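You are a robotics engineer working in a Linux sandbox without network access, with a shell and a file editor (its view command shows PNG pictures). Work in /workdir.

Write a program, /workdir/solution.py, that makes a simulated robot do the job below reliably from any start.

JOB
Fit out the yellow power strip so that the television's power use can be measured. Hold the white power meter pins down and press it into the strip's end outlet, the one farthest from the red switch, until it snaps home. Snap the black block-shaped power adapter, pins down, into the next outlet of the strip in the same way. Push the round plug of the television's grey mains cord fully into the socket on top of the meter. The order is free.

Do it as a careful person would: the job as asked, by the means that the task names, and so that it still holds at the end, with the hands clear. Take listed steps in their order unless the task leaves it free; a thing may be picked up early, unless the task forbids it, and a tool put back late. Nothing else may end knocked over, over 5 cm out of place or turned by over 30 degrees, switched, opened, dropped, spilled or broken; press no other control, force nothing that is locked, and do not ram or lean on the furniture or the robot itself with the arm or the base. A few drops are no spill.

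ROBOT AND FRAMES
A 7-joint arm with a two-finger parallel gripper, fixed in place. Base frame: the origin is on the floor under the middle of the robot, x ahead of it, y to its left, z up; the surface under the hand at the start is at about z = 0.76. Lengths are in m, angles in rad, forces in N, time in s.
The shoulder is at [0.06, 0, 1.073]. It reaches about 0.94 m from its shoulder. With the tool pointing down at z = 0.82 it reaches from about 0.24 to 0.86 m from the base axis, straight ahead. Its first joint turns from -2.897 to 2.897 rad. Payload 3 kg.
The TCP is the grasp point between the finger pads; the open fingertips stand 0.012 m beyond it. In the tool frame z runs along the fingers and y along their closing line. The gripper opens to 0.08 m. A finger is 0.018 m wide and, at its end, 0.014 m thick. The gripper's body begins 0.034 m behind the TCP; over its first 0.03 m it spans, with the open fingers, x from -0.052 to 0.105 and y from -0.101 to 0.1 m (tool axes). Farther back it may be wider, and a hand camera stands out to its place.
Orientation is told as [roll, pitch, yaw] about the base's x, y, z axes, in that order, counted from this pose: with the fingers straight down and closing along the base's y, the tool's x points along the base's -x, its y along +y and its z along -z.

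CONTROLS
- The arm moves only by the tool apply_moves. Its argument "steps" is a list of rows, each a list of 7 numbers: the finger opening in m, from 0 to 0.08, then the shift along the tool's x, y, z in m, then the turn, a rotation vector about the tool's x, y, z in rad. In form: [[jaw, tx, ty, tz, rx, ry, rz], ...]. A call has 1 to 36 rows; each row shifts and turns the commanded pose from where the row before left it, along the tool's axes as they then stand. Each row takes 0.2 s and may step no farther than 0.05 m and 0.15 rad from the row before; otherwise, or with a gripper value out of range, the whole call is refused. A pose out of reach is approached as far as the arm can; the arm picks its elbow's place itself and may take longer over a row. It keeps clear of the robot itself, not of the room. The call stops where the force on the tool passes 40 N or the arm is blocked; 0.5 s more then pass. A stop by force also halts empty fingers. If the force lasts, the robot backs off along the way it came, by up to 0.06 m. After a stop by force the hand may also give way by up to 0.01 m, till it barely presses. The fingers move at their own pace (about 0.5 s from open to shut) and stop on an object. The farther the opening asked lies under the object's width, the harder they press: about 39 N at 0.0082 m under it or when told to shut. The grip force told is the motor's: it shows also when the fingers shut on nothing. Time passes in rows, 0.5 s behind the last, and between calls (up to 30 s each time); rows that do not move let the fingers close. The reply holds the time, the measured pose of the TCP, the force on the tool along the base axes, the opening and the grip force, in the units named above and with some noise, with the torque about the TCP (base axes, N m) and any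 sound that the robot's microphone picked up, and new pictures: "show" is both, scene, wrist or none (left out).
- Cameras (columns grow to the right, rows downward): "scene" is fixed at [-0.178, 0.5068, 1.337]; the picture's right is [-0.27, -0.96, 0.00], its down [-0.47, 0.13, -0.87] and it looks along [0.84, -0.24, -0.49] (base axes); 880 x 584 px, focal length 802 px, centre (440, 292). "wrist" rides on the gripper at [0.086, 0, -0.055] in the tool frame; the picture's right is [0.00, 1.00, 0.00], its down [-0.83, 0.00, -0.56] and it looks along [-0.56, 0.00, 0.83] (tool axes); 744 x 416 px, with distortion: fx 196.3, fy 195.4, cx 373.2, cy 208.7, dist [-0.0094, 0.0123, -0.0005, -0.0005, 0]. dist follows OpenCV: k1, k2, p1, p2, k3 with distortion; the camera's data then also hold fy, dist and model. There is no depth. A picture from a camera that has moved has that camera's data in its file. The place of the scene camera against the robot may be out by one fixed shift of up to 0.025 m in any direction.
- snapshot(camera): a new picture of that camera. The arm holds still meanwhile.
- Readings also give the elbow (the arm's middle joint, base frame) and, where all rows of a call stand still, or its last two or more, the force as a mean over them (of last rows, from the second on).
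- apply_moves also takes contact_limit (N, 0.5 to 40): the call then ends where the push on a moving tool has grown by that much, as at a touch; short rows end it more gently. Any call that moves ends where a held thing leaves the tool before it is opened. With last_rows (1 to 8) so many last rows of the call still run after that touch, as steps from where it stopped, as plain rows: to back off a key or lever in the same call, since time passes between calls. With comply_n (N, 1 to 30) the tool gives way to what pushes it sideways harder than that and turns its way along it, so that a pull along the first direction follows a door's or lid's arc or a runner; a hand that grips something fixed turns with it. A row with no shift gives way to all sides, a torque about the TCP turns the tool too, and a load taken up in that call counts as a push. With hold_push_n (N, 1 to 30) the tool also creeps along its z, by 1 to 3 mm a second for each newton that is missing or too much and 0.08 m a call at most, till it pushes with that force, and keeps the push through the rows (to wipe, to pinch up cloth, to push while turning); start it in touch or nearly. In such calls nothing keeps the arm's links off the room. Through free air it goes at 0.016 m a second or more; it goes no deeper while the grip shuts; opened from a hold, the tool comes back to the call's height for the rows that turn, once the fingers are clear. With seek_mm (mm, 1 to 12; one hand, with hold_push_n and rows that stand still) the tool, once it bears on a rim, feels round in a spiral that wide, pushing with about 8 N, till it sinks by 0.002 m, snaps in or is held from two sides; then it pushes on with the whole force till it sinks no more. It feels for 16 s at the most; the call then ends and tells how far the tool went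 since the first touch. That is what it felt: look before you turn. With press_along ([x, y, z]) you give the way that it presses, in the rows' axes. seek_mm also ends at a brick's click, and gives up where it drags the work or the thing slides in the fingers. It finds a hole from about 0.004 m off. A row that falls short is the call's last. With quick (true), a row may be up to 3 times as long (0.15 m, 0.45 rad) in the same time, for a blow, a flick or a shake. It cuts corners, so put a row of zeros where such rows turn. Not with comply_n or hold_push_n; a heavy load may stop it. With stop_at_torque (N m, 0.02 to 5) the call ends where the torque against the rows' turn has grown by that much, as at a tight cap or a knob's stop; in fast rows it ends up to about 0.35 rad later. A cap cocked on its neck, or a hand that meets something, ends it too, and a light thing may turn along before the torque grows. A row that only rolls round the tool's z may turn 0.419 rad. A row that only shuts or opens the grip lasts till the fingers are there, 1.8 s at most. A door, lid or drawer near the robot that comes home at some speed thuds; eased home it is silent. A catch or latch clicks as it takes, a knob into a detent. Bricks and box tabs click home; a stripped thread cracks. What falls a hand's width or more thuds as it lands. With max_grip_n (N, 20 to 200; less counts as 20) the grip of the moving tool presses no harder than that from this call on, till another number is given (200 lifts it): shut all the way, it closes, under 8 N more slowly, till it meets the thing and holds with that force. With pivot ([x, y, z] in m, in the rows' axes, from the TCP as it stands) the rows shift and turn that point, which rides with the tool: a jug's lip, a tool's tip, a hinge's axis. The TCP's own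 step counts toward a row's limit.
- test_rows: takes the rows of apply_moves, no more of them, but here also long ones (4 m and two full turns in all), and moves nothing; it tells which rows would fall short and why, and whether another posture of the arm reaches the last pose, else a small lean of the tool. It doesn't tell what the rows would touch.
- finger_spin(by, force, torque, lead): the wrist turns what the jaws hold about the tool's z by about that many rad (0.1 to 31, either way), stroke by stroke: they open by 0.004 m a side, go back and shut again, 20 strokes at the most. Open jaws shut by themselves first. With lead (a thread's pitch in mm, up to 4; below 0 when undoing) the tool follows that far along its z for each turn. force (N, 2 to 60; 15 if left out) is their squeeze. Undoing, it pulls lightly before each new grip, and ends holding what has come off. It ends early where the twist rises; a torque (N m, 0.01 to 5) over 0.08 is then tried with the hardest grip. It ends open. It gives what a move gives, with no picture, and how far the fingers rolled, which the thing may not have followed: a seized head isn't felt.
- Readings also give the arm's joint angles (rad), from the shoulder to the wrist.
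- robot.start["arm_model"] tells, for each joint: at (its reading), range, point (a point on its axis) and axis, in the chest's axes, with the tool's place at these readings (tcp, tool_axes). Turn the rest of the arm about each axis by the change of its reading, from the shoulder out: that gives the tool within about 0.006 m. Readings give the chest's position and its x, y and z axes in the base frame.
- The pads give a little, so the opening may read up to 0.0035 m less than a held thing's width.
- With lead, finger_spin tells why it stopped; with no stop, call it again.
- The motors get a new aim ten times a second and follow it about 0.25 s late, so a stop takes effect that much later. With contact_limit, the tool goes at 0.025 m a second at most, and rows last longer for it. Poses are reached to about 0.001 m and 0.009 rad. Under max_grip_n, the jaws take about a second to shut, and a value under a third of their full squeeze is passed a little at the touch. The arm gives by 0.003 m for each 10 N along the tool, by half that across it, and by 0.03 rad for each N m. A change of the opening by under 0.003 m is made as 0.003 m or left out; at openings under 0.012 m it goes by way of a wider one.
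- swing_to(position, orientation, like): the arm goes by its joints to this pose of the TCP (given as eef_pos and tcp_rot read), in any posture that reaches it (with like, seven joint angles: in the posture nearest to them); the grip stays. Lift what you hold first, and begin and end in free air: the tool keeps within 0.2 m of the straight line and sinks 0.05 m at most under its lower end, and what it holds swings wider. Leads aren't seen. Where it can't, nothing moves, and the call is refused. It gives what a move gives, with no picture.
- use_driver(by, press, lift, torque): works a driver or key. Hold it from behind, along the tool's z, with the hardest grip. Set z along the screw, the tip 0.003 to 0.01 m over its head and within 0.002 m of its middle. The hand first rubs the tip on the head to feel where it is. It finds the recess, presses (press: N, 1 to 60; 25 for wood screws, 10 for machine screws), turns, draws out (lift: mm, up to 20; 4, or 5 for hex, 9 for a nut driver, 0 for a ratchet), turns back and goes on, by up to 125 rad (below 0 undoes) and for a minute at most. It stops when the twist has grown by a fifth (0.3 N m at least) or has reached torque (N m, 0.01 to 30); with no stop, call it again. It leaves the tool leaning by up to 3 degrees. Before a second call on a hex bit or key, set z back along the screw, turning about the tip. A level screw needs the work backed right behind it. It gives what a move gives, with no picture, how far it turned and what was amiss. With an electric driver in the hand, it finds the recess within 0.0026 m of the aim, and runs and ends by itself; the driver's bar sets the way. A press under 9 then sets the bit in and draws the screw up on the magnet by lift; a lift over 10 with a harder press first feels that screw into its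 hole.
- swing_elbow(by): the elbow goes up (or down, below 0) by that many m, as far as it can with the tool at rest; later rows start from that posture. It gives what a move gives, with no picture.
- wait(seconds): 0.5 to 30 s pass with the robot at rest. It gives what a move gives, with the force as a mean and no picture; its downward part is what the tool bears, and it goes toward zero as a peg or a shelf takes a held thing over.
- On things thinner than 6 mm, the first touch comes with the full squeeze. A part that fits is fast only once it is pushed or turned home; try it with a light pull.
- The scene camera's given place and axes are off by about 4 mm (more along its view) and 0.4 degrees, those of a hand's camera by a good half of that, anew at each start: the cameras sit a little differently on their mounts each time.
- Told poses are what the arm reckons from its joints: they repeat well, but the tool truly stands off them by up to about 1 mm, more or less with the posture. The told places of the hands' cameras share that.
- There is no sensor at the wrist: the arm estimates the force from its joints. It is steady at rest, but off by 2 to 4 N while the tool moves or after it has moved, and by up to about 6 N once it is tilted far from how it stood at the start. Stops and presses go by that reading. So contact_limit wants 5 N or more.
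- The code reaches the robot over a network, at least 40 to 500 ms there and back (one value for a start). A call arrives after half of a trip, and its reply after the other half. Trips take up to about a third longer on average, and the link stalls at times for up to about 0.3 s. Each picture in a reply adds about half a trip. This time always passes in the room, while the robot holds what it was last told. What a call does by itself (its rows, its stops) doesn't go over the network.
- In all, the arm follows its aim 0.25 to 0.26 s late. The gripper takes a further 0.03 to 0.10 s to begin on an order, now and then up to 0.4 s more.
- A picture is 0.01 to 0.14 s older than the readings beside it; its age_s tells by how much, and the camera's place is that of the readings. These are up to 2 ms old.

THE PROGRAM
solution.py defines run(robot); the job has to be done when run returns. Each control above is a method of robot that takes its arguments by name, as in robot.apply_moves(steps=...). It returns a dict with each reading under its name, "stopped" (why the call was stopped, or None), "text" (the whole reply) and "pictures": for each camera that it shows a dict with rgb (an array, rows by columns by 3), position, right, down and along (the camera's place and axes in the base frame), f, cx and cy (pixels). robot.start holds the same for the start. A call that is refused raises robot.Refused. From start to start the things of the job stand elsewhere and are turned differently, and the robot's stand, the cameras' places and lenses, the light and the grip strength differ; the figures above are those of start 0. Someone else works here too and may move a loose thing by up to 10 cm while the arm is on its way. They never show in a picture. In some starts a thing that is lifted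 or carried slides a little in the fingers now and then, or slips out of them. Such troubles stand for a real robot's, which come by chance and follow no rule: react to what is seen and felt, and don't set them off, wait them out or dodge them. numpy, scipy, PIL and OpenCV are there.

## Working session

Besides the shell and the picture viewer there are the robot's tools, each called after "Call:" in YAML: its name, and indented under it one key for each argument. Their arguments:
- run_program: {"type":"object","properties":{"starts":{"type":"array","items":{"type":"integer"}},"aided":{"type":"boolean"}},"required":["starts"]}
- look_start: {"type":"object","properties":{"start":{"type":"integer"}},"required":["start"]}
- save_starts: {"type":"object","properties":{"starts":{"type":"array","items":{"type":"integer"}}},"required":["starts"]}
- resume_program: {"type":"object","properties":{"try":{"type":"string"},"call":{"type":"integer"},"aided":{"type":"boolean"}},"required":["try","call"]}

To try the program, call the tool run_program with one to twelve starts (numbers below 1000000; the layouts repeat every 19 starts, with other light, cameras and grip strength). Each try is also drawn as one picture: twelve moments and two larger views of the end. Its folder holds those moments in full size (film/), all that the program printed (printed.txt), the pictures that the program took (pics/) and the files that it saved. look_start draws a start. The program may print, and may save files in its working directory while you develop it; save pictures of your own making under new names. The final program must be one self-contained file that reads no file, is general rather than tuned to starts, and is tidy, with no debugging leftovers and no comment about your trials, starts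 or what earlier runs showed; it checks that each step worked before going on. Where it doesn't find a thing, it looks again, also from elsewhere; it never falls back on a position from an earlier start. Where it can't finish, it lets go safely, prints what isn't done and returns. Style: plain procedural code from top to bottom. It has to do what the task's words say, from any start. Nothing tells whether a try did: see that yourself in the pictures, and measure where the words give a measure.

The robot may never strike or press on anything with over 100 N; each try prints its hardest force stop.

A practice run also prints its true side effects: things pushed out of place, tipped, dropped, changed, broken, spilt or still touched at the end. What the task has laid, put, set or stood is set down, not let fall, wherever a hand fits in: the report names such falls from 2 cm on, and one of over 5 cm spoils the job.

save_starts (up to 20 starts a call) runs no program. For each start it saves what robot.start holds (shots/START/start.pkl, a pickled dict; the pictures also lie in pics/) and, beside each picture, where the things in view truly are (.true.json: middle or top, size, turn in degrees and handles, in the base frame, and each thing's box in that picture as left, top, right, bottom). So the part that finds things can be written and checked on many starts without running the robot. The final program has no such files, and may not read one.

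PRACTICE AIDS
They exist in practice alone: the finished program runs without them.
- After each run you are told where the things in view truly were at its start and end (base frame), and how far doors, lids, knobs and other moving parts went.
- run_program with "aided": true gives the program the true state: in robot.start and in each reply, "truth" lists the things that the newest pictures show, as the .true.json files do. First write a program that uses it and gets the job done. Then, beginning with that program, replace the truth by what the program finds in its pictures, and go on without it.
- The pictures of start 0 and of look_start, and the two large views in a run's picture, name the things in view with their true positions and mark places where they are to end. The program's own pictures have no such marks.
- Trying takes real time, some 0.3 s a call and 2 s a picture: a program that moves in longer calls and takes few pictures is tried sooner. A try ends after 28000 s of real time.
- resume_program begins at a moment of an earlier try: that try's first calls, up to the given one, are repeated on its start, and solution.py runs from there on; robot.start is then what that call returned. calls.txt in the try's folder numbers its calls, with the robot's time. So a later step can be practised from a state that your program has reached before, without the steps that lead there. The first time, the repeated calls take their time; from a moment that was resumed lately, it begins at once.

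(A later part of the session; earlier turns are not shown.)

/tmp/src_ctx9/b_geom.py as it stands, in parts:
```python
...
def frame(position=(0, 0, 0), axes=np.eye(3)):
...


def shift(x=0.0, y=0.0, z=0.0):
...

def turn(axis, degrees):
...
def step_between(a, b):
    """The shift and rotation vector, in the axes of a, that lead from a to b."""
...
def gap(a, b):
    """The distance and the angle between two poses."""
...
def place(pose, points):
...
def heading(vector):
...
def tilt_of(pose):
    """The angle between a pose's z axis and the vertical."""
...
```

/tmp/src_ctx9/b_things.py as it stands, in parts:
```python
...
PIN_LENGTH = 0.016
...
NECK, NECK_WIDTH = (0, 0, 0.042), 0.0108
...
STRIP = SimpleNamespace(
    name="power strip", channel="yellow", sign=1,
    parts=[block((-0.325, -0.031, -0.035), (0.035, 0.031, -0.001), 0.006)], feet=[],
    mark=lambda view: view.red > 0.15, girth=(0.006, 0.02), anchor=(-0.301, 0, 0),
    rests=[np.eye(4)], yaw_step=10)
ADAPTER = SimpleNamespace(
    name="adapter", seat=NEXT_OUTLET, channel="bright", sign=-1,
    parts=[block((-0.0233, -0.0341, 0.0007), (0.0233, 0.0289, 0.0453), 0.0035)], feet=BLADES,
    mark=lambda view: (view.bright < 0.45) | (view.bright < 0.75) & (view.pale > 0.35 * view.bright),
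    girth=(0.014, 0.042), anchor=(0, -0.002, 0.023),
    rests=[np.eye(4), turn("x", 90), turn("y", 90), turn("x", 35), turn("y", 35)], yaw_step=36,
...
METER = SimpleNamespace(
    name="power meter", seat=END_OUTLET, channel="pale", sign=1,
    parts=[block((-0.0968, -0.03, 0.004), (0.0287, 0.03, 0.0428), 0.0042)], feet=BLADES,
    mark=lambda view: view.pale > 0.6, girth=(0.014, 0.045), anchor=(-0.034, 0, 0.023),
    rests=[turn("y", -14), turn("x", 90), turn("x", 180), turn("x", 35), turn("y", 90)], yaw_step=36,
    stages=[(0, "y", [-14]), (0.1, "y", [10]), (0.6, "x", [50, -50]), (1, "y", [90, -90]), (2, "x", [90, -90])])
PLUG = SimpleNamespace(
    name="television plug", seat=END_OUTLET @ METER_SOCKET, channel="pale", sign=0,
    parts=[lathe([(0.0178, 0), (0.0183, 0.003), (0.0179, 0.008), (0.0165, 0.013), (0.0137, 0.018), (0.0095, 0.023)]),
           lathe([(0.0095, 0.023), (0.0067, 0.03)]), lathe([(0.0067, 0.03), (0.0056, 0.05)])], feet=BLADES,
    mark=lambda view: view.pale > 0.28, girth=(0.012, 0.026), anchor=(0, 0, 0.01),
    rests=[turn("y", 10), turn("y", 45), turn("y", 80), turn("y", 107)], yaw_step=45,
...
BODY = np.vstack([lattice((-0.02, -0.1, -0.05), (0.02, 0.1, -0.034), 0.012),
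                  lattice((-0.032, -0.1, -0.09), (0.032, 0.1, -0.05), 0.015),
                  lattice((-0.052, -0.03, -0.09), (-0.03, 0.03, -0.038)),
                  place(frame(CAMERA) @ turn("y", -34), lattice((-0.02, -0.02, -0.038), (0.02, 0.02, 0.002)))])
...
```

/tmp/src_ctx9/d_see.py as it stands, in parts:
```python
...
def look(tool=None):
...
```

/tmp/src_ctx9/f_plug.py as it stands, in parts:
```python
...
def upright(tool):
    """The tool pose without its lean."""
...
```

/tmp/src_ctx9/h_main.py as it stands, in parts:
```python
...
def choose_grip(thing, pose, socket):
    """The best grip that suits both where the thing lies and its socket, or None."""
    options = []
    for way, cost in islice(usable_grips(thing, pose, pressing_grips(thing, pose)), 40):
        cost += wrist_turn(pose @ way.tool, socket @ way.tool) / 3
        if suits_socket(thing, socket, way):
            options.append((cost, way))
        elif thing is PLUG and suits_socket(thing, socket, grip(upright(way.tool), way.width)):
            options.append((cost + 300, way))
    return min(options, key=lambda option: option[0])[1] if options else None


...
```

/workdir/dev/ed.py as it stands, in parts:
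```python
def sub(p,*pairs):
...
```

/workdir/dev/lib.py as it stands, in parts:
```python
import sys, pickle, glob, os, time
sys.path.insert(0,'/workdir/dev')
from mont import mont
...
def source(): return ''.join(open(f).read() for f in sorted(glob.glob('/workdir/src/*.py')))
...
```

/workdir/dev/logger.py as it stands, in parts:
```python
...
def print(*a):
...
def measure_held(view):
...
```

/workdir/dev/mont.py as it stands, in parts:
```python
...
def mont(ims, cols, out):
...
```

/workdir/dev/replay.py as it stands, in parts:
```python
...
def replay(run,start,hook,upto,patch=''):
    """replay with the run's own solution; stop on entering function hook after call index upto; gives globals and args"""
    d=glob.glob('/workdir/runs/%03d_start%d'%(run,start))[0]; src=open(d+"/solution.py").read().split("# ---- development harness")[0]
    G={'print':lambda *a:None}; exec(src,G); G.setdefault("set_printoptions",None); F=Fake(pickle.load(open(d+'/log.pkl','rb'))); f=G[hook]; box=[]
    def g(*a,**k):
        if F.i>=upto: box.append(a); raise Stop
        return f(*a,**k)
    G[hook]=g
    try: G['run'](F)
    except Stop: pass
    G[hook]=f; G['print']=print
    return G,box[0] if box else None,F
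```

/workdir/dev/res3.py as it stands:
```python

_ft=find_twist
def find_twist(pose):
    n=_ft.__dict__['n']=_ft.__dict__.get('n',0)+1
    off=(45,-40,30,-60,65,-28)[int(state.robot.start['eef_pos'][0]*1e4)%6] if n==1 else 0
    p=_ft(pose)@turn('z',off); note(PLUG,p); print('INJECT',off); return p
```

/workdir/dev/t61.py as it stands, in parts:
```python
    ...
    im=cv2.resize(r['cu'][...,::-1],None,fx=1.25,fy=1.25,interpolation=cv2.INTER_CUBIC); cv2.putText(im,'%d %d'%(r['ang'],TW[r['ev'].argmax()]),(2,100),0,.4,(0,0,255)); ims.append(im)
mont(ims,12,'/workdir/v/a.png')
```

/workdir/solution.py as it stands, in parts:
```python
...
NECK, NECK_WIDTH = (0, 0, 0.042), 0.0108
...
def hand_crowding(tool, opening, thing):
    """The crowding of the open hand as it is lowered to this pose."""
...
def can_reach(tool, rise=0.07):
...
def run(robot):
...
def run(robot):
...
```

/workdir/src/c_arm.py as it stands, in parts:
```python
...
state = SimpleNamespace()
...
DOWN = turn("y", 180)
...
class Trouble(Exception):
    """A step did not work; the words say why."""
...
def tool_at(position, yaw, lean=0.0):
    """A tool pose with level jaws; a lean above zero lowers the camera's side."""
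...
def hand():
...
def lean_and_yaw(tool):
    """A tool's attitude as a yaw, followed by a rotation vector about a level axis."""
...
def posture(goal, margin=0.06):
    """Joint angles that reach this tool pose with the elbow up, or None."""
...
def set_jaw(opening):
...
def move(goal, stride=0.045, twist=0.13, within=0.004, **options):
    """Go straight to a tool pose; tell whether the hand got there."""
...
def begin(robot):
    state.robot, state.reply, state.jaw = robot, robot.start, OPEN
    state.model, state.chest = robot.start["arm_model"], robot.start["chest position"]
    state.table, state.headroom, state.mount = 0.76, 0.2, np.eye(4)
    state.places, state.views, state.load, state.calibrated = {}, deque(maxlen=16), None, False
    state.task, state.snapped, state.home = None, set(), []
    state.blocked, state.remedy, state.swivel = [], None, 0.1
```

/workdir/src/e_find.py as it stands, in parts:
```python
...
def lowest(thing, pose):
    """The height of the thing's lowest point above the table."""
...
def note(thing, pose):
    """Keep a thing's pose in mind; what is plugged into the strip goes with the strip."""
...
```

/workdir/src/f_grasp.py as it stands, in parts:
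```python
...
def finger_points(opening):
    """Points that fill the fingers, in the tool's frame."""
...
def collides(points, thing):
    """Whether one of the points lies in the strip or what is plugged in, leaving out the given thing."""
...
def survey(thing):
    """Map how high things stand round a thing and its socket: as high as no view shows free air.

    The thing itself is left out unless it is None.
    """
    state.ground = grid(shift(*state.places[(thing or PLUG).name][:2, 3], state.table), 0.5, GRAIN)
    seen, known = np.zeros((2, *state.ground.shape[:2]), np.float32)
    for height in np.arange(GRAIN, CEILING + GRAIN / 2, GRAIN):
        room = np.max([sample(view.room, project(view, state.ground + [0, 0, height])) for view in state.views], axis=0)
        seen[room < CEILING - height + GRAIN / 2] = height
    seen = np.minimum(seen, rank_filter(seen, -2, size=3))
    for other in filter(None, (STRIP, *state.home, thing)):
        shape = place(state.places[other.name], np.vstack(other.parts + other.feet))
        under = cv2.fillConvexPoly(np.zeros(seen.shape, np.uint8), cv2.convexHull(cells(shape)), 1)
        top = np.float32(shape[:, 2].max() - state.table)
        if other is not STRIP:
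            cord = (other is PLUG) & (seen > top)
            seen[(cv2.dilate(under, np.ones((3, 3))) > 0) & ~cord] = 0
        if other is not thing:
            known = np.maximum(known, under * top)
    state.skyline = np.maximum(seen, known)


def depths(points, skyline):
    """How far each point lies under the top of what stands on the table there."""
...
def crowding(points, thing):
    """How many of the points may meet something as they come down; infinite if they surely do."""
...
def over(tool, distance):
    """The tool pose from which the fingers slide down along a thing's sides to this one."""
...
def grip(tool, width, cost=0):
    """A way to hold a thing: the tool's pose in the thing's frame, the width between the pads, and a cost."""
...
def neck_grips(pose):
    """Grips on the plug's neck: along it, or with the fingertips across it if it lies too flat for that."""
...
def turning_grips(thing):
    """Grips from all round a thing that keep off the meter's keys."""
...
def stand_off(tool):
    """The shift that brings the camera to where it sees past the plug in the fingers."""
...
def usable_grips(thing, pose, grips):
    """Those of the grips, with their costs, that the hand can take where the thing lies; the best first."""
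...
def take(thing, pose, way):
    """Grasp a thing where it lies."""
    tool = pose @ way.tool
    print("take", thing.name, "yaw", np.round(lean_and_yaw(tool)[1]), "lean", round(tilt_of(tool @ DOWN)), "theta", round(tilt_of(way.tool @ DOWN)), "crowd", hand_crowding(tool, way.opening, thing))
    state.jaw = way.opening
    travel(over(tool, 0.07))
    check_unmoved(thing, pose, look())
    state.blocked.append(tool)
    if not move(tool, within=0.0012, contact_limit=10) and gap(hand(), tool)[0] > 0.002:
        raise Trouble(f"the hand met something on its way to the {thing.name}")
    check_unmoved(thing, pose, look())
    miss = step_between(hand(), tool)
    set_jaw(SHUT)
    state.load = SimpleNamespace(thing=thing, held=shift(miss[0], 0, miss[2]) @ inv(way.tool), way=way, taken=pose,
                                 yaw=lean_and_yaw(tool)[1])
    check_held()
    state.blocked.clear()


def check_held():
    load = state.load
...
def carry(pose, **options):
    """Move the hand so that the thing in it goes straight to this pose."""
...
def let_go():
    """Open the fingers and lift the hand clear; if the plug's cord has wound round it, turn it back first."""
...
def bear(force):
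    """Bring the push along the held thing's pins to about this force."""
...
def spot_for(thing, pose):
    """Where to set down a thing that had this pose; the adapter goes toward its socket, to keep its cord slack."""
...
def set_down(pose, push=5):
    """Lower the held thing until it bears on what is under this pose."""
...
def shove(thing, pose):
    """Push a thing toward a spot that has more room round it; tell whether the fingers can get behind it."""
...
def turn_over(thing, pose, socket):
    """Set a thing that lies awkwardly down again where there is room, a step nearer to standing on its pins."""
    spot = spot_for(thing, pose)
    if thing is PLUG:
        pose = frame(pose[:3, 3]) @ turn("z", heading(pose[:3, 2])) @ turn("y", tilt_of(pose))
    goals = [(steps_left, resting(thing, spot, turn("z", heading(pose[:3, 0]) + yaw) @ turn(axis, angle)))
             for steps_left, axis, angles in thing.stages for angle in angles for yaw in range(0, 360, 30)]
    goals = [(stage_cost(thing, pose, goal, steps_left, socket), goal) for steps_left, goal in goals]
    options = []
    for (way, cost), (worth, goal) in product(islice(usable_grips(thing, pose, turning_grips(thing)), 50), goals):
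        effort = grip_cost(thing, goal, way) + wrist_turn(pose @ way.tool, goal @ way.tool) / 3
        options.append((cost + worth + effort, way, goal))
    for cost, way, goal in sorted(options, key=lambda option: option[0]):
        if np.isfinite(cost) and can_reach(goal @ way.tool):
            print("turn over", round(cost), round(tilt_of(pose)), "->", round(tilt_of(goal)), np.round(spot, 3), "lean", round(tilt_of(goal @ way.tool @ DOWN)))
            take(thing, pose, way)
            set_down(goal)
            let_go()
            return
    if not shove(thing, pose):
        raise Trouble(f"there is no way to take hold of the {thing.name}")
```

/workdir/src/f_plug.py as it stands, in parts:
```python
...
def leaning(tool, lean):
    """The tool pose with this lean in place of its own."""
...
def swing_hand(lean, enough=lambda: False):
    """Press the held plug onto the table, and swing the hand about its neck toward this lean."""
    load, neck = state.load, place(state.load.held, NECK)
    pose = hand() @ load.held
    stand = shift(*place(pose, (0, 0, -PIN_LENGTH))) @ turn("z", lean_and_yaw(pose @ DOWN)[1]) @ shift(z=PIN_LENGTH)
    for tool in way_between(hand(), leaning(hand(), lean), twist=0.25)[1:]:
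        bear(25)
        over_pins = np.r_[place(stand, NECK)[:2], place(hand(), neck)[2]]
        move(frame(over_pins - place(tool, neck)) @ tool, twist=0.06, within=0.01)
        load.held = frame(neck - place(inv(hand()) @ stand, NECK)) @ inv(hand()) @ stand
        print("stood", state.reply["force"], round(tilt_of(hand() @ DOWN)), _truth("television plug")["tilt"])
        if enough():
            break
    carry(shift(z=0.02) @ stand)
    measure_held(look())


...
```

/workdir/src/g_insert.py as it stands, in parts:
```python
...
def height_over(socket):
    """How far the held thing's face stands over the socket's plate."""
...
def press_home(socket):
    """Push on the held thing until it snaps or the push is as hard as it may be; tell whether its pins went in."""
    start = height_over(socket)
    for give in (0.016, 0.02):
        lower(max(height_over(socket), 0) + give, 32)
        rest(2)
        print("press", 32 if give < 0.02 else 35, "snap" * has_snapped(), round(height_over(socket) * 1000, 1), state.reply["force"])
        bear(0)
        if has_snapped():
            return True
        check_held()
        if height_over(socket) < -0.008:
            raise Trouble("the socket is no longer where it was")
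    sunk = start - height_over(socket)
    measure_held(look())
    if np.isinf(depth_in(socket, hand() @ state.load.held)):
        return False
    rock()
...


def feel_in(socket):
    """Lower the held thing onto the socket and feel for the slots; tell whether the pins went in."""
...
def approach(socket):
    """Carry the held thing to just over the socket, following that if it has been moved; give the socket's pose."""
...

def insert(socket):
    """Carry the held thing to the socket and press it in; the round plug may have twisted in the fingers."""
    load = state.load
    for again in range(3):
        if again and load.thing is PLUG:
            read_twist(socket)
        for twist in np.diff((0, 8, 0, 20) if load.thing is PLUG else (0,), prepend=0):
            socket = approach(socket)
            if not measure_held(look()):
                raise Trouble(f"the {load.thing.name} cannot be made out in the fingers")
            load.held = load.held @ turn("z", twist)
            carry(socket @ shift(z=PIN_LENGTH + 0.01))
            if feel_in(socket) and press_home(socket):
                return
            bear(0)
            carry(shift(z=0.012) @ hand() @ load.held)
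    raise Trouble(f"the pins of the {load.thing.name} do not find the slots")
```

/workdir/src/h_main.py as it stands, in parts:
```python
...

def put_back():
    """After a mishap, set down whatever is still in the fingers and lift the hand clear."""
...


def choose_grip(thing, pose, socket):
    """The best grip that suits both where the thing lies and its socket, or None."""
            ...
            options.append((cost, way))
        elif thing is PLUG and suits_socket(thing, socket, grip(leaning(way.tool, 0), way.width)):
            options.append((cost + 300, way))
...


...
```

```bash
cd /workdir; awk '/INJECT 0/{p=1} p' runs/054_start2006/moves.txt | grep "## take\|## held\|truth plug\|## stand\|afresh" | head -40 | tr -s ' ' | cut -c1-90 | paste -sd' ' | sed 's/## truth plug://g; s/## stand/\n stand/g; s/## take/\n take/g; s/## held/\n  held/g' | cut -c1-130 | head -30; echo;  awk '/INJECT 0/{p=1} p' runs/054_start2003/moves.txt | grep "##" | grep -v "transport\|held\|truth\|socket \[\|socket 0\|unmoved" | head -40 | cut -c1-110
```

```text
  dyaw 1 tilt 105/105 d [ 1. 1. -0.]  
 take television plug yaw 69.0 lean 22 theta 83 crowd 10  
 stand 243.71972349003047 [0.492 0.264 0.76 ] (array([-1.3052, -0.6322, -0. ]), np.floa  
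  held 0.82 [ 0.1 0.1 0.1 -1.2 1. -0.9]   dyaw -1 tilt 71/73 d [0. 1. 0.]  
  held 0.73 [ 0.1 0.1 0.1 -1. -0.8 0.6]   dyaw 0 tilt 32/32 d [ 0. 1. -0.]  
  held 0.66 [ 0. 0.1 0. -0.8 -1.2 -1. ]   dyaw 1 tilt 1/1 d [ 1. -0. -1.]  
  held 0.77 [ 0. -0. 8.8 0.6 27.6 0.2]   dyaw 5 tilt 24/28 d [ 0. -0. 1.]  
 stand 86.81466275529097 [0.492 0.264 0.76 ] (array([-0.3101, 0.364 , 0. ]), np.float64  
  held 0.77 [ 0.1 -0.1 0.1 0.1 -0.2 0.3]   dyaw 5 tilt 15/18 d [ 0. -1. 1.]  
  held 0.81 [ 0. -0.1 0. -0.1 0.5 0.1]   dyaw 5 tilt 3/1 d [ 0. -0. 1.]  
  held 0.81 [-0. 0. -3.6 0. 21.3 0.3]   dyaw 13 tilt 15/21 d [ 1. 1. -3.]  
 stand 65.66701182833033 [0.492 0.264 0.76 ] (array([-0.2334, 0.295 , 0. ]), np.float64  
  held 0.83 [-0. -0. 0.1 0.3 0.4 0. ]   dyaw 14 tilt 5/1 d [ 0. 0. -2.]  
  held 0.8 [-0. 0. 0.1 -0.1 7.6 -0.3]   dyaw 15 tilt 4/8 d [ 1. -0. -2.]  
 stand 59.432178760292636 [0.492 0.264 0.76 ] (array([-0.2141, 0.2622, 0. ]), np.float6  
  held 0.84 [-0. -0. 0.1 0.5 -0. -0.2]   dyaw 14 tilt 4/0 d [ 0. -0. -2.]  
  held 0.8 [-0. -0. 0.1 0.2 8.4 0. ]   dyaw 16 tilt 5/9 d [ 1. 1. -2.]  ## Starting afresh: the plug cannot be straightened in the
  held 0.56 [ 0. 0. 0.1 -0.4 -1.2 -0.1]   dyaw 13 tilt 44/46 d [ 1. 0. -2.]  
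  held 0.79 [-0. 0. -0.1 -0.3 0.5 -0.1]   dyaw 3 tilt 81/83 d [ 2. 2. -0.]  
  held 0.73 [-0. 0.1 -0.1 0.4 -0.1 -0.1]   dyaw 0 tilt 92/95 d [1. 2. 0.]  
  held 0.88 [ 0. -0.1 -4.6 -0.6 3.6 0.1]   dyaw -3 tilt 100/105 d [3. 5. 2.]  
  held 0.84 [ 0. -0.1 -0. 0.2 0.4 0.4]   dyaw -3 tilt 100/105 d [3. 5. 2.]  
  held 0.86 [-0. 0. -0.1 0.1 0. 0. ]

   ## INJECT 0
   ## take television plug yaw -167.0 lean 48 theta 10 crowd 8
   ## socket 6 [-2.   1.2  0.   0.   0.  -0.8]
   ## touch 19.0
   ## press 32  5.1 [-3.6, -4.1, 32.8]
   ## press 35  5.1 [2.7, 1.2, 4.1]
   ## depth [ 1.   3.   5.1  0.3 -0.1 -0.7]
   ## rock 0 0 False [-2.8, -4.5, 23.2]
   ## rock 4 0 False [-3.3, -0.6, 22.7]
   ## rock 4 60 False [-4.5, -6.0, 23.9]
   ## rock 4 120 False [-3.1, -4.4, 24.5]
   ## rock 4 180 False [-2.1, -5.5, 25.5]
   ## rock 4 240 False [1.5, 0.0, 20.2]
   ## rock 4 300 False [-2.0, -1.0, 24.2]
   ## rock 7 0 False [-6.9, -3.3, 25.4]
   ## rock 7 60 False [-3.8, -5.7, 26.7]
   ## rock 7 120 False [-2.3, -6.9, 25.4]
   ## rock 7 180 False [1.0, -5.8, 24.8]
   ## rock 7 240 False [0.4, -1.8, 23.4]
   ## rock 7 300 False [-2.2, -3.2, 27.0]
   ## rock 0 0 False [-4.1, -7.2, 24.5]
   ## rise [1.8, 0.1, 0.0]
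   ## rise [-1.3, 1.3, -5.2]
   ## rise [0.2, -0.5, 1.1]
   ## rise [-0.4, 1.0, 2.0]
   ## rise [1.4, 1.0, -0.3]
   ## rise [0.9, 0.7, 1.1]
   ## rise [0.8, 1.2, 0.6]
   ## still adapter 0.59 3.7
   ## still power meter 0.35 0.2
   ## in socket television plug 0.26
   ## depth [ -1.   -2.1   7.2 -16.    3.2   0.4]
   ## STRIP (array([0.598, 0.531]), np.float64(-28.1))
   ## in socket television plug 0.24
   ## depth [ 13.7 -26.8   6.  -13.3   5.7  -2.9]
   ## inspect television plug 0.38 [0.597 0.505 0.795] 25 0.006
   ## in socket television plug 0.33
   ## depth [ 472.2 -159.5  -66.   -41.3   74.2   83.4]
   ## inspect television plug 0.38 [0.95  0.17  0.777] 81 -0.003
   ## in socket television plug 0.36
```

```bash
cd /workdir; cp -r src /tmp/src_readtwist; cp /tmp/src_ctx9/f_plug.py src/f_plug.py; cat > /tmp/e.py <<'EOF'
import sys; sys.path.insert(0,'/workdir/dev')
from ed import sub
sub('h_main.py',('grip(leaning(way.tool, 0), way.width)','grip(upright(way.tool), way.width)'))
sub('g_insert.py',
 (('def insert(socket):',None),'''def insert(socket):
    """Carry the held thing to the socket and press it in.

    The round plug may have twisted in the fingers, most likely the way that feeling round for the slots turns it.
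    """
    load = state.load
    for twist in np.diff((0, 8, 0, 20, -4, 32) if load.thing is PLUG else (0, 0, 0), prepend=0):
        socket = approach(socket)
        if not measure_held(look()):
            raise Trouble(f"the {load.thing.name} cannot be made out in the fingers")
        load.held = load.held @ turn("z", twist)
        carry(socket @ shift(z=PIN_LENGTH + 0.01))
        if feel_in(socket) and press_home(socket):
            return
        bear(0)
        carry(shift(z=0.012) @ hand() @ load.held)
    raise Trouble(f"the pins of the {load.thing.name} do not find the slots")


'''))
EOF
python3 /tmp/e.py; cd dev; cat > t63.py <<'EOF'
from lib import *
exec(source()); _p=print; print=lambda *a:None
L=pickle.load(open('/workdir/runs/054_start2006/log.pkl','rb'))
class R: start=L[0][2]
begin(R); state.table=0.7605
sock=shift(0.603,0.499,0.8395)@turn('z',-33)
for i,(w,k,r) in enumerate(L):
    if w.startswith('held') and 'swing' in w or (w.startswith('held') and 'straighten' in w and i<400):
        tool=sock@inv(k['before']); out=[]
        for state.swivel in (0.1,1.3):
            out+=[[int(posture(t) is not None) for t in (shift(.004,.004)@tool,frame(stand_off(tool))@tool)],[int(posture(sock@turn('z',a)@upright(inv(k['before']))) is not None) for a in (-20,-10,0,10,20)]]
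        _p(i,'yaw',round(lean_and_yaw(tool)[1]),'lean',round(tilt_of(tool@DOWN)),out)
_p(L[0][2]['arm_model']['range'][6])
EOF
python3 t63.py
```

```text
435 yaw 51 lean 0 [[1, 1], [1, 1, 1, 1, 1], [1, 1], [1, 1, 1, 1, 1]]
452 yaw 51 lean 0 [[1, 1], [1, 1, 1, 1, 1], [1, 1], [1, 1, 1, 1, 1]]
463 yaw 51 lean 12 [[1, 1], [1, 1, 1, 1, 1], [1, 1], [1, 1, 1, 1, 1]]
477 yaw 51 lean 10 [[1, 1], [1, 1, 1, 1, 1], [1, 1], [1, 1, 1, 1, 1]]
598 yaw 34 lean 0 [[1, 1], [1, 1, 1, 1, 1], [1, 1], [1, 1, 1, 1, 1]]
619 yaw 33 lean 1 [[1, 1], [1, 1, 1, 1, 1], [1, 1], [1, 1, 1, 1, 1]]
636 yaw 33 lean 11 [[1, 1], [1, 1, 1, 1, 1], [1, 1], [1, 1, 1, 1, 1]]
649 yaw 33 lean 10 [[1, 1], [1, 1, 1, 1, 1], [1, 1], [1, 1, 1, 1, 1]]
[-3.64774, 2.07694]
```

```bash
cd /workdir/dev; cat > t63.py <<'EOF'
from lib import *
exec(source()); _p=print; print=lambda *a:None
L=pickle.load(open('/workdir/runs/054_start2006/log.pkl','rb'))
class R: start=L[0][2]
begin(R); state.table=0.7605; state.home=[ADAPTER,METER]
note(STRIP,shift(0.601,0.499,0.7955)@turn('z',-33)); sock=state.places[STRIP.name]@PLUG.seat
for i,(w,k,r) in enumerate(L):
    if w.startswith('held') and 'swing' in w and i<480:
        tool=sock@inv(k['before']); out=[]
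        for state.swivel in (0.1,1.3):
            out+=[[int(posture(over(t,h)) is not None) for t in (shift(.004,.004)@tool,frame(stand_off(tool))@tool) for h in (0,.035)]]
        _p(i,'yaw',round(lean_and_yaw(tool)[1]),inv(k['before'])[:3,3],out,collides(place(tool,np.vstack([BODY,finger_points(.035)])),PLUG), lean_and_yaw(tool)[0])
EOF
python3 t63.py; grep -n "STRIP (" ../runs/054_start2006/moves.txt | head; grep -A14 -m1 "## stood" ../runs/054_start2006/moves.txt | tail -3 | cut -c1-200;  sed -n '/^43[0-6] /p' ../runs/054_start2006/moves.txt | cut -c1-190
```

```text
435 yaw 51 [-0.0008  0.0001  0.0522] [[1, 1, 1, 1], [1, 1, 1, 1]] False [ 0.0023 -0.0019  0.    ]
452 yaw 51 [-0.0007 -0.0006  0.0432] [[1, 1, 1, 1], [1, 1, 1, 1]] False [-0.0014  0.0063  0.    ]
463 yaw 51 [-0.0007 -0.0014  0.0465] [[1, 1, 1, 1], [1, 1, 1, 1]] False [-0.162   0.1274  0.    ]
477 yaw 51 [-0.0008 -0.0022  0.0461] [[1, 1, 1, 1], [1, 1, 1, 1]] False [-0.1357  0.1026  0.    ]
22:   ## STRIP (array([0.6, 0.5]), np.float64(-33.1))
426 move<swing_hand<straighten<advance<plug_in {} n5 | t854 p[0.4892, 0.267, 0.8207] r[  0.5  28.  113.9] F[4.7, -6.1, 20.2] op0.0109 q[ 1.62  0.65 -0.91  2.28  0.08  0.62 -1.29]  
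   ## stood [4.7, -6.1, 20.2] 28 0
427 bear<swing_hand<straighten<advance {} n1 | t854 p[0.4893, 0.2672, 0.8207] r[  0.6  27.9 114. ] F[3.8, -6.0, 18.8] op0.0105 q[ 1.62  0.65 -0.91  2.28  0.09  0.62 -1.29]  
430 move<swing_hand<straighten<advance<plug_in {} n5 | t858 p[0.4898, 0.2663, 0.8201] r[  0.4  13.5 114.5] F[2.7, -4.6, 19.8] op0.0105 q[ 1.4   0.5  -0.75  2.33  0.22  0.51 -1.49]  
431 bear<swing_hand<straighten<advance {} n1 | t860 p[0.4896, 0.2667, 0.8201] r[  0.5  13.4 114.5] F[2.3, -4.0, 19.7] op0.0105 q[ 1.4   0.5  -0.74  2.33  0.22  0.52 -1.49]  
432 move<swing_hand<straighten<advance<plug_in {} n4 | t861 p[0.4901, 0.2643, 0.8196] r[  0.   -0.2 114.1] F[3.3, -4.9, 15.9] op0.0105 q[ 1.13  0.41 -0.52  2.36  0.46  0.47 -1.77]  
433 move<carry<swing_hand<straighten<advance {'contact_limit': 12} n3 | t863 p[0.4877, 0.2648, 0.8406] r[  0.4  -0.4 114.2] F[1.8, 0.1, -0.3] op0.0105 q[ 1.19  0.35 -0.59  2.37  0.42  0.52 -
434 move<carry<swing_hand<straighten<advance {'contact_limit': 12} n1 | t864 p[0.4906, 0.2644, 0.8483] r[ -0.1  -0.4 114.2] F[0.9, 0.2, -0.3] op0.0105 q[ 1.19  0.34 -0.61  2.37  0.4   0.52 -
435 look<swing_hand<straighten<advance {'show': 'wrist'} n1 | t865 p[0.4907, 0.2643, 0.8482] r[ -0.1  -0.4 114.2] F[1.1, 0.1, -0.1] op0.0105 q[ 1.19  0.34 -0.61  2.37  0.4   0.52 -1.73]  
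436 transport<set_down<straighten<advance<plug_in {'contact_limit': 12} n11 | t869 p[0.4919, 0.2655, 0.8308] r[ 8.4 11.1 77.5] F[2.1, 1.1, -0.3] op0.0105 q[ 1.29  0.52 -0.72  2.17  0.41  0.8
```

```bash
cd /workdir/dev; cat replay.py; cat > t64.py <<'EOF'
from lib import *
d='/workdir/runs/054_start2006'
L=pickle.load(open(d+'/log.pkl','rb')); _p=print
s=open(d+'/solution.py').read(); s=s[:s.index('# ---- development harness')]
exec(s); print=lambda *a:None; _truth=lambda n:{'tilt':0}
exec(open('res3.py').read())
class Stop(BaseException): pass
class R:
    start=L[0][2]; i=0
    class Refused(Exception): pass
    def __getattr__(s,n):
        def f(**k):
            R.i+=1
            if R.i>452: raise Stop
            return L[R.i][2]
        return f
_rf=ready_for
def ready_for(socket,m):
    r=_rf(socket,m); way=grip(inv(state.load.held),NECK_WIDTH); tool=socket@way.tool
    _p(R.i,r,round(tilt_of(way.tool@DOWN)),hand_crowding(tool,way.opening,PLUG),[can_reach(a,.035) for a in (shift(.004,.004)@tool,frame(stand_off(tool))@tool)],socket[:3,3],round(lean_and_yaw(tool)[1]),state.swivel)
    return r
try: run(R())
except Stop: pass
EOF
time python3 t64.py
```

```text
from lib import *
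import cv2
class Stop(BaseException): pass
class Fake:
    class Refused(Exception): pass
    def __init__(s,L): s.L=L; s.i=0; s.start=L[0][2]
    def _n(s,**k):
        s.i+=1
        if s.i>=len(s.L): raise Stop
        return s.L[s.i][2]
    apply_moves=swing_to=_n
def replay(run,start,hook,upto,patch=''):
    """replay with the run's own solution; stop on entering function hook after call index upto; gives globals and args"""
    d=glob.glob('/workdir/runs/%03d_start%d'%(run,start))[0]; src=open(d+"/solution.py").read().split("# ---- development harness")[0]
    G={'print':lambda *a:None}; exec(src,G); G.setdefault("set_printoptions",None); F=Fake(pickle.load(open(d+'/log.pkl','rb'))); f=G[hook]; box=[]
    def g(*a,**k):
        if F.i>=upto: box.append(a); raise Stop
        return f(*a,**k)
    G[hook]=g
    try: G['run'](F)
    except Stop: pass
    G[hook]=f; G['print']=print
    return G,box[0] if box else None,FTraceback (most recent call last):
  File "/workdir/dev/t64.py", line 22, in <module>
    try: run(R())
         ~~~^^^^^
  File "<string>", line 1587, in run
  File "<string>", line 1573, in plug_in
  File "<string>", line 1544, in advance
  File "<string>", line 6, in find_twist
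  File "<string>", line 1597, in find_twist
  File "<string>", line 1597, in find_twist
  File "<string>", line 1597, in find_twist
  [Previous line repeated 992 more times]
RecursionError: maximum recursion depth exceeded

real	0m9.028s
user	0m9.134s
sys	0m0.300s
```

```bash
cd /workdir/dev; sed -i "/^exec(open('res3.py').read())/d" t64.py; time python3 t64.py
```

```text
257 True 0 0 [True, True] [0.6035 0.4985 0.8394] 147 0.1
404 False 83 98 [False, False] [0.6028 0.4988 0.8394] 53 0.1
416 False 69 57 [False, False] [0.6028 0.4988 0.8394] 51 0.1
418 False 55 15 [False, False] [0.6028 0.4988 0.8394] 52 0.1
422 False 41 2 [False, False] [0.6028 0.4988 0.8394] 51 0.1
426 False 28 0 [False, False] [0.6028 0.4988 0.8394] 51 0.1
430 False 14 0 [True, False] [0.6028 0.4988 0.8394] 52 0.1
432 True 0 0 [True, True] [0.6028 0.4988 0.8394] 51 0.1
435 False 27 0 [False, False] [0.6028 0.4988 0.8394] 51 0.1
445 False 14 0 [True, False] [0.6028 0.4988 0.8394] 51 0.1
449 True 0 0 [True, True] [0.6028 0.4988 0.8394] 51 0.1
452 False 22 0 [False, False] [0.6028 0.4988 0.8394] 51 0.1
real	0m29.123s
user	0m29.370s
sys	0m0.342s
```

```bash
cd /workdir; awk '/INJECT -28/{p=1} p' runs/054_start2006/moves.txt | grep -B9 "^[0-9]* set_jaw<let_go" | sed 's/<advance<plug_in//; s/<insert//; s/ q\[[^]]*\]//' | grep -v "## transport\|look<" | cut -c1-210 | head -30
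```

```text
   ##   truth plug: dyaw -92 tilt 91/7 d [-10. -21.  -5.]
304 transport<set_down<put_back<plug_in {'contact_limit': 12} n17 | t614 p[0.4976, 0.2343, 0.8319] r[  2.1 -34.3  45.1] F[1.0, -1.7, 1.5] op0.0099  
   ## held 0.12 [ 0.1  0.   0.2 -0.6 -2.9  0.4]
   ##   truth plug: dyaw -103 tilt 97/0 d [-17. -18.  -7.]
306 move<carry<transport<set_down<put_back {'contact_limit': 12} n2 | t616 p[0.4982, 0.2347, 0.8224] r[  2.  -34.3  45.1] F[1.3, -0.7, 0.8] op0.0099  
307 move<set_down<put_back<plug_in {'contact_limit': 5} n12 | t620 p[0.4978, 0.2345, 0.801] r[  2.6 -33.8  45. ] F[-1.1, 0.3, 5.1] op0.0099  
308 move<put_back<plug_in {'contact_limit': 5} n25 | t621 p[0.4974, 0.2347, 0.7962] r[  2.6 -33.8  45.1] F[0.7, 0.5, 3.8] op0.0099 stopped in row 3: the force on the tool changed by as much as was asked; the co
309 set_jaw<let_go<put_back<plug_in {} n4 | t623 p[0.4975, 0.2342, 0.7961] r[  2.6 -33.8  45.1] F[2.1, -1.4, 2.1] op0.0347  
--
   ##   truth plug: dyaw -3 tilt 100/105 d [3. 5. 2.]
489 transport<set_down<put_back<plug_in {'contact_limit': 12} n11 | t962 p[0.4788, 0.2292, 0.8855] r[ 17.2 -83.8  52.2] F[1.2, -1.3, 4.0] op0.0109  
   ## held 0.86 [-0.   0.  -0.1  0.1  0.   0. ]
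   ##   truth plug: dyaw -3 tilt 100/105 d [3. 5. 2.]
491 move<carry<transport<set_down<put_back {'contact_limit': 12} n12 | t965 p[0.4786, 0.2295, 0.8608] r[ 13.8 -83.2  55.6] F[2.6, -0.7, 4.2] op0.0109 stopped in row 4: the force on the tool changed by as much a
   ## While putting it back: the television plug could not be carried on.
492 move<put_back<plug_in {'contact_limit': 5} n25 | t966 p[0.4785, 0.2295, 0.8609] r[ 13.8 -83.4  55.7] F[2.4, 1.0, 6.3] op0.0109 stopped in row 1: the force on the tool changed by as much as was asked; the co
493 set_jaw<let_go<put_back<plug_in {} n4 | t968 p[0.4785, 0.2295, 0.8609] r[ 13.9 -83.3  55.6] F[2.3, 0.1, 3.4] op0.0347  thud
--
   ## stood [-6.0, -5.3, 31.4] 10 13
647 move<carry<swing_hand<straighten<advance {'contact_limit': 12} n2 | t1232 p[0.4517, 0.2631, 0.8251] r[ 0.  10.3 20.7] F[0.9, -0.8, -0.4] op0.0105  
648 move<carry<swing_hand<straighten<advance {'contact_limit': 12} n2 | t1233 p[0.4514, 0.2645, 0.8362] r[ 0.  10.3 20.7] F[-0.3, -0.5, -0.6] op0.0105  
   ## held 0.79 [ 0.   0.   0.  -0.6  6.3 -0.2]
   ##   truth plug: dyaw 32 tilt 15/6 d [  8.   3. -10.]
   ## Starting afresh: the plug cannot be straightened in the fingers.
650 bear<put_back<plug_in {} n1 | t1236 p[0.4516, 0.2644, 0.8361] r[ 0.  10.3 20.6] F[-0.2, -0.6, -0.6] op0.0105  
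651 move<put_back<plug_in {'contact_limit': 5} n25 | t1238 p[0.4517, 0.2642, 0.8182] r[ 0.  10.3 20.6] F[1.0, -1.8, 1.9] op0.0105 stopped in row 6: the force on the tool changed by as much as was asked; the com
652 set_jaw<let_go<put_back<plug_in {} n4 | t1239 p[0.4516, 0.2642, 0.8182] r[ 0.  10.3 20.6] F[1.3, -1.6, 0.9] op0.0343  
```

```bash
cd /workdir; cat > /tmp/e.py <<'EOF'
import sys; sys.path.insert(0,'/workdir/dev')
from ed import sub
sub('h_main.py',
 (('def put_back():','def choose_grip'),'''def return_pose():
    """Where to put the held thing back: as it lay if the hand can do that, else with the hand as it was then."""
    load = state.load
    pose, tool = load.taken, load.taken @ inv(load.held)
    if not can_reach(tool) or np.isinf(crowding(place(tool, BODY), load.thing)):
        pose = pose @ load.way.tool @ load.held
        pose = shift(z=lowest(load.thing, load.taken) - lowest(load.thing, pose)) @ pose
    if load.thing is ADAPTER:
        pose = shift(*(spot_for(ADAPTER, load.taken) - place(pose, ADAPTER.anchor))[:2]) @ pose
    return pose


def put_back():
    """After a mishap, set down whatever is still in the fingers and lift the hand clear."""
    load = state.load
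    if load is not None and state.reply["opening"] > 0.004:
        try:
            bear(0)
            if gap(hand() @ load.held, load.taken)[0] > 0.008:
                set_down(return_pose())
        except Trouble as trouble:
            print(f"While putting it back: {trouble}.")
        if state.reply["opening"] > 0.004:
            move(shift(z=-0.12) @ hand(), stride=0.005, contact_limit=5)
            let_go()
    state.load = None
    if load is not None:
        set_jaw(load.way.opening)
    move(over(hand(), 0.07), stride=0.02, within=0.01)


'''))
sub('f_plug.py',
 ('''    carry(shift(z=0.02) @ stand)
    measure_held(look())
''','''    load.taken, load.way.tool = stand, inv(load.held)
    carry(shift(z=0.02) @ stand)
    measure_held(look())
'''))
sub('g_insert.py',
 ('''        if height_over(socket) < -0.008:
            raise Trouble("the socket is no longer where it was")
''','''        if height_over(socket) < -0.005:
            break
'''),
 ('''    check_held()
    return height_over(socket) < entered
''','''    check_held()
    if height_over(socket) < entered and norm(step_between(socket, hand() @ state.load.held)[:2]) > 0.005:
        measure_held(look())
    return height_over(socket) < entered
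'''))
sub('f_grasp.py',
 ('''    The thing itself is left out unless it is None.
''','''    The thing itself is left out unless it is None, and so are cords once they have barred every way to it.
'''),
 ('''    seen = np.minimum(seen, rank_filter(seen, -2, size=3))
''','''    seen = np.minimum(seen, rank_filter(seen, -2, size=3))
    if state.barred:
        seen = cv2.morphologyEx(seen, cv2.MORPH_OPEN, np.ones((7, 7)))
'''),
 ('''    state.blocked.clear()
''','''    state.blocked, state.barred = [], False
'''),
 ('''    if not shove(thing, pose):
''','''    if not shove(thing, pose):
        state.barred = True
'''))
sub('c_arm.py',('state.blocked, state.remedy, state.swivel = [], None, 0.1','state.blocked, state.barred, state.remedy, state.swivel = [], False, None, 0.1'))
EOF
python3 /tmp/e.py; cd dev; cat > t65.py <<'EOF'
from replay import *
G,a,F=replay(54,2017,'survey',260)
_p=print; st=G['state']; exec(source()); print=lambda *a:None
for k,v in vars(st).items(): setattr(state,k,v)
state.home=[ADAPTER,METER]; pose=state.places[PLUG.name]; sock=state.places[STRIP.name]@PLUG.seat; ims=[]
for state.barred in (False,True):
    survey(PLUG); state.swivel=1.3
    ims.append(cv2.resize(np.uint8(state.skyline[60:140,60:140]/.13*255),None,fx=4,fy=4,interpolation=0))
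    for name,gs in (('neck',neck_grips(pose)),('turn',turning_grips(PLUG))):
        u=list(islice(usable_grips(PLUG,pose,gs),50))
        _p(state.barred,name,len(u),[(round(c),round(tilt_of(pose@w.tool@DOWN)),hand_crowding(pose@w.tool,w.opening,PLUG)) for w,c in u[:4]])
    _p(choose_grip(PLUG,pose,sock) is not None)
mont(ims,2,'/workdir/v/a.png')
EOF
python3 t65.py
```

```text
False neck 0 []
False turn 0 []
False
True neck 0 []
True turn 0 []
False
```

View /workdir/v/a.png

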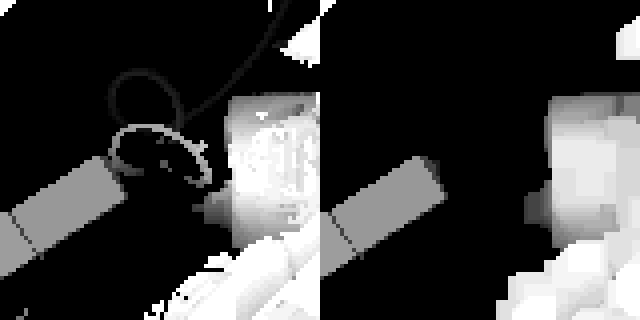

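```bash
cd /workdir/dev; cat >> t65.py <<'EOF'
_p(pose[:3,3],pose[:3,2])
rows=[]
for name,gs in (('neck',neck_grips(pose)),('turn',turning_grips(PLUG))):
    for w in gs:
        tool=pose@w.tool; lean=tilt_of(tool@DOWN)
        if lean<60:
            pts=place(tool,np.vstack([BODY,finger_points(w.opening)]))
            rows.append((name,np.count_nonzero(depths(pts,state.skyline)>0),round(lean),round(lean_and_yaw(tool)[1]),round(pts[:,2].min()-state.table,4),collides(pts,PLUG),can_reach(tool,.2),can_reach(tool,.07)))
for n in ('neck','turn'):
    for r in sorted([r for r in rows if r[0]==n],key=lambda r:r[1])[:8]: _p(*r)
for yaw in range(0,360,30):
    out=[]
    for lean in (0,-20,-40,20):
        tool=tool_at(place(pose,NECK),heading(pose[:3,2])+yaw,lean); pts=place(tool,np.vstack([BODY,finger_points(.035)]))
        out.append((int(np.count_nonzero(depths(pts,state.skyline)>0)),int(collides(pts,PLUG)),int(can_reach(tool,.2))))
    _p(yaw,out)
EOF
python3 t65.py | tail -30
```

```text
False
[0.6889 0.463  0.7752] [0.7914 0.4662 0.3954]
neck 74 39 7 -0.0037 True False False
neck 81 33 13 0.006 False False False
neck 94 46 1 -0.0161 True False False
neck 102 27 19 0.0095 False False False
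neck 134 53 -6 -0.0266 True False False
neck 145 23 25 0.0137 False False False
neck 189 60 -13 -0.0371 False False False
neck 196 22 30 0.0185 False False False
turn 1 7 30 0.0056 True False False
turn 6 3 30 0.0061 True True True
turn 6 21 22 -0.0057 True False False
turn 8 17 30 0.0043 False False False
turn 10 15 24 -0.0044 True False False
turn 12 29 21 -0.0065 False False False
turn 15 13 30 0.0047 True True True
turn 15 14 36 -0.0041 True True True
0 [(36, 0, 0), (181, 0, 0), (345, 0, 0), (1, 0, 1)]
30 [(109, 1, 0), (160, 0, 0), (237, 0, 0), (93, 1, 1)]
60 [(141, 1, 0), (143, 1, 0), (148, 1, 0), (143, 1, 1)]
90 [(99, 0, 0), (52, 1, 0), (54, 1, 0), (197, 0, 0)]
120 [(155, 0, 0), (30, 0, 1), (15, 1, 1), (272, 0, 0)]
150 [(187, 0, 0), (26, 0, 1), (22, 1, 1), (230, 0, 0)]
180 [(98, 0, 0), (9, 0, 1), (4, 1, 1), (286, 0, 0)]
210 [(130, 1, 0), (93, 1, 1), (91, 1, 1), (261, 0, 0)]
240 [(146, 1, 0), (143, 1, 1), (155, 1, 1), (183, 1, 0)]
270 [(88, 0, 0), (171, 0, 0), (259, 0, 0), (52, 1, 0)]
300 [(18, 1, 0), (169, 0, 0), (339, 0, 0), (31, 1, 1)]
330 [(4, 1, 0), (177, 0, 0), (313, 0, 0), (138, 1, 1)]
```

```bash
cd /workdir; ls; ls src dev runs | head -150; wc -l src/*; cat dev/final.sh dev/build.sh
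```

```text
dev
pics
runs
shots
solution.py
src
start0
v
dev:
base0.py
build.sh
cam0.py
d1.py
d2.py
d3.py
d4.py
d5.py
d6.py
d7.py
d8.py
d9.py
e1.py
e2.py
e3.py
e4.py
e5.py
e6.py
e7.py
e8.py
ed.py
ends.py
final.sh
kin0.py
lib.py
logger.py
mkres.py
mont.py
mv.sh
pr.sh
q.sh
r.sh
replay.py
res.py
res2.py
res3.py
s.sh
t1.py
t10.py
t11.py
t12.py
t13.py
t14.py
t15.py
t16.py
t2.py
t20.py
t21.py
t22.py
t23.py
t24.py
t25.py
t26.py
t27.py
t28.py
t29.py
t3.py
t30.py
t31.py
t32.py
t33.py
t34.py
t35.py
t36.py
t37.py
t38.py
t39.py
t4.py
t40.py
t41.py
t42.py
t43.py
t44.py
t45.py
t46.py
t47.py
t5.py
t50.py
t51.py
t52.py
t53.py
t54.py
t55.py
t56.py
t57.py
t58.py
t59.py
t6.py
t60.py
t61.py
t62.py
t63.py
t64.py
t65.py
t7.py
t8.py
t9.py
wr.py

runs:
002_start0
003_start0
004_start0
005_start0
007_start2
008_start2
009_start2
010_start2
011_start2
012_start0
012_start1
012_start3
013_start0
013_start1
013_start10
013_start17
013_start3
013_start5
014_start2
015_start2
016_start0
016_start1
016_start2
017_start0
017_start1
017_start2
018_start0
018_start1
018_start2
018_start3
019_start1
019_start2
020_start2
021_start2
021_start3
021_start4
021_start5
022_start2
023_start6
023_start7
024_start6
024_start8
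025_start10
025_start13
025_start16
025_start17
025_start4
025_start9
026_start10
   18 src/a_head.py
   76 src/b_geom.py
   63 src/b_things.py
  165 src/c_arm.py
  215 src/d_see.py
  244 src/e_find.py
  462 src/f_grasp.py
  109 src/f_plug.py
  108 src/g_insert.py
  124 src/h_main.py
 1584 total
#!/bin/bash
cd /workdir; cat src/*.py | grep -v '^ *print("[a-z]' > ${1:-solution.py}; python3 -c "exec(open('${1:-solution.py}').read())"
#!/bin/bash
cd /workdir; cat src/*.py $1 dev/logger.py > solution.py; python3 -c "exec(open('solution.py').read())"
```

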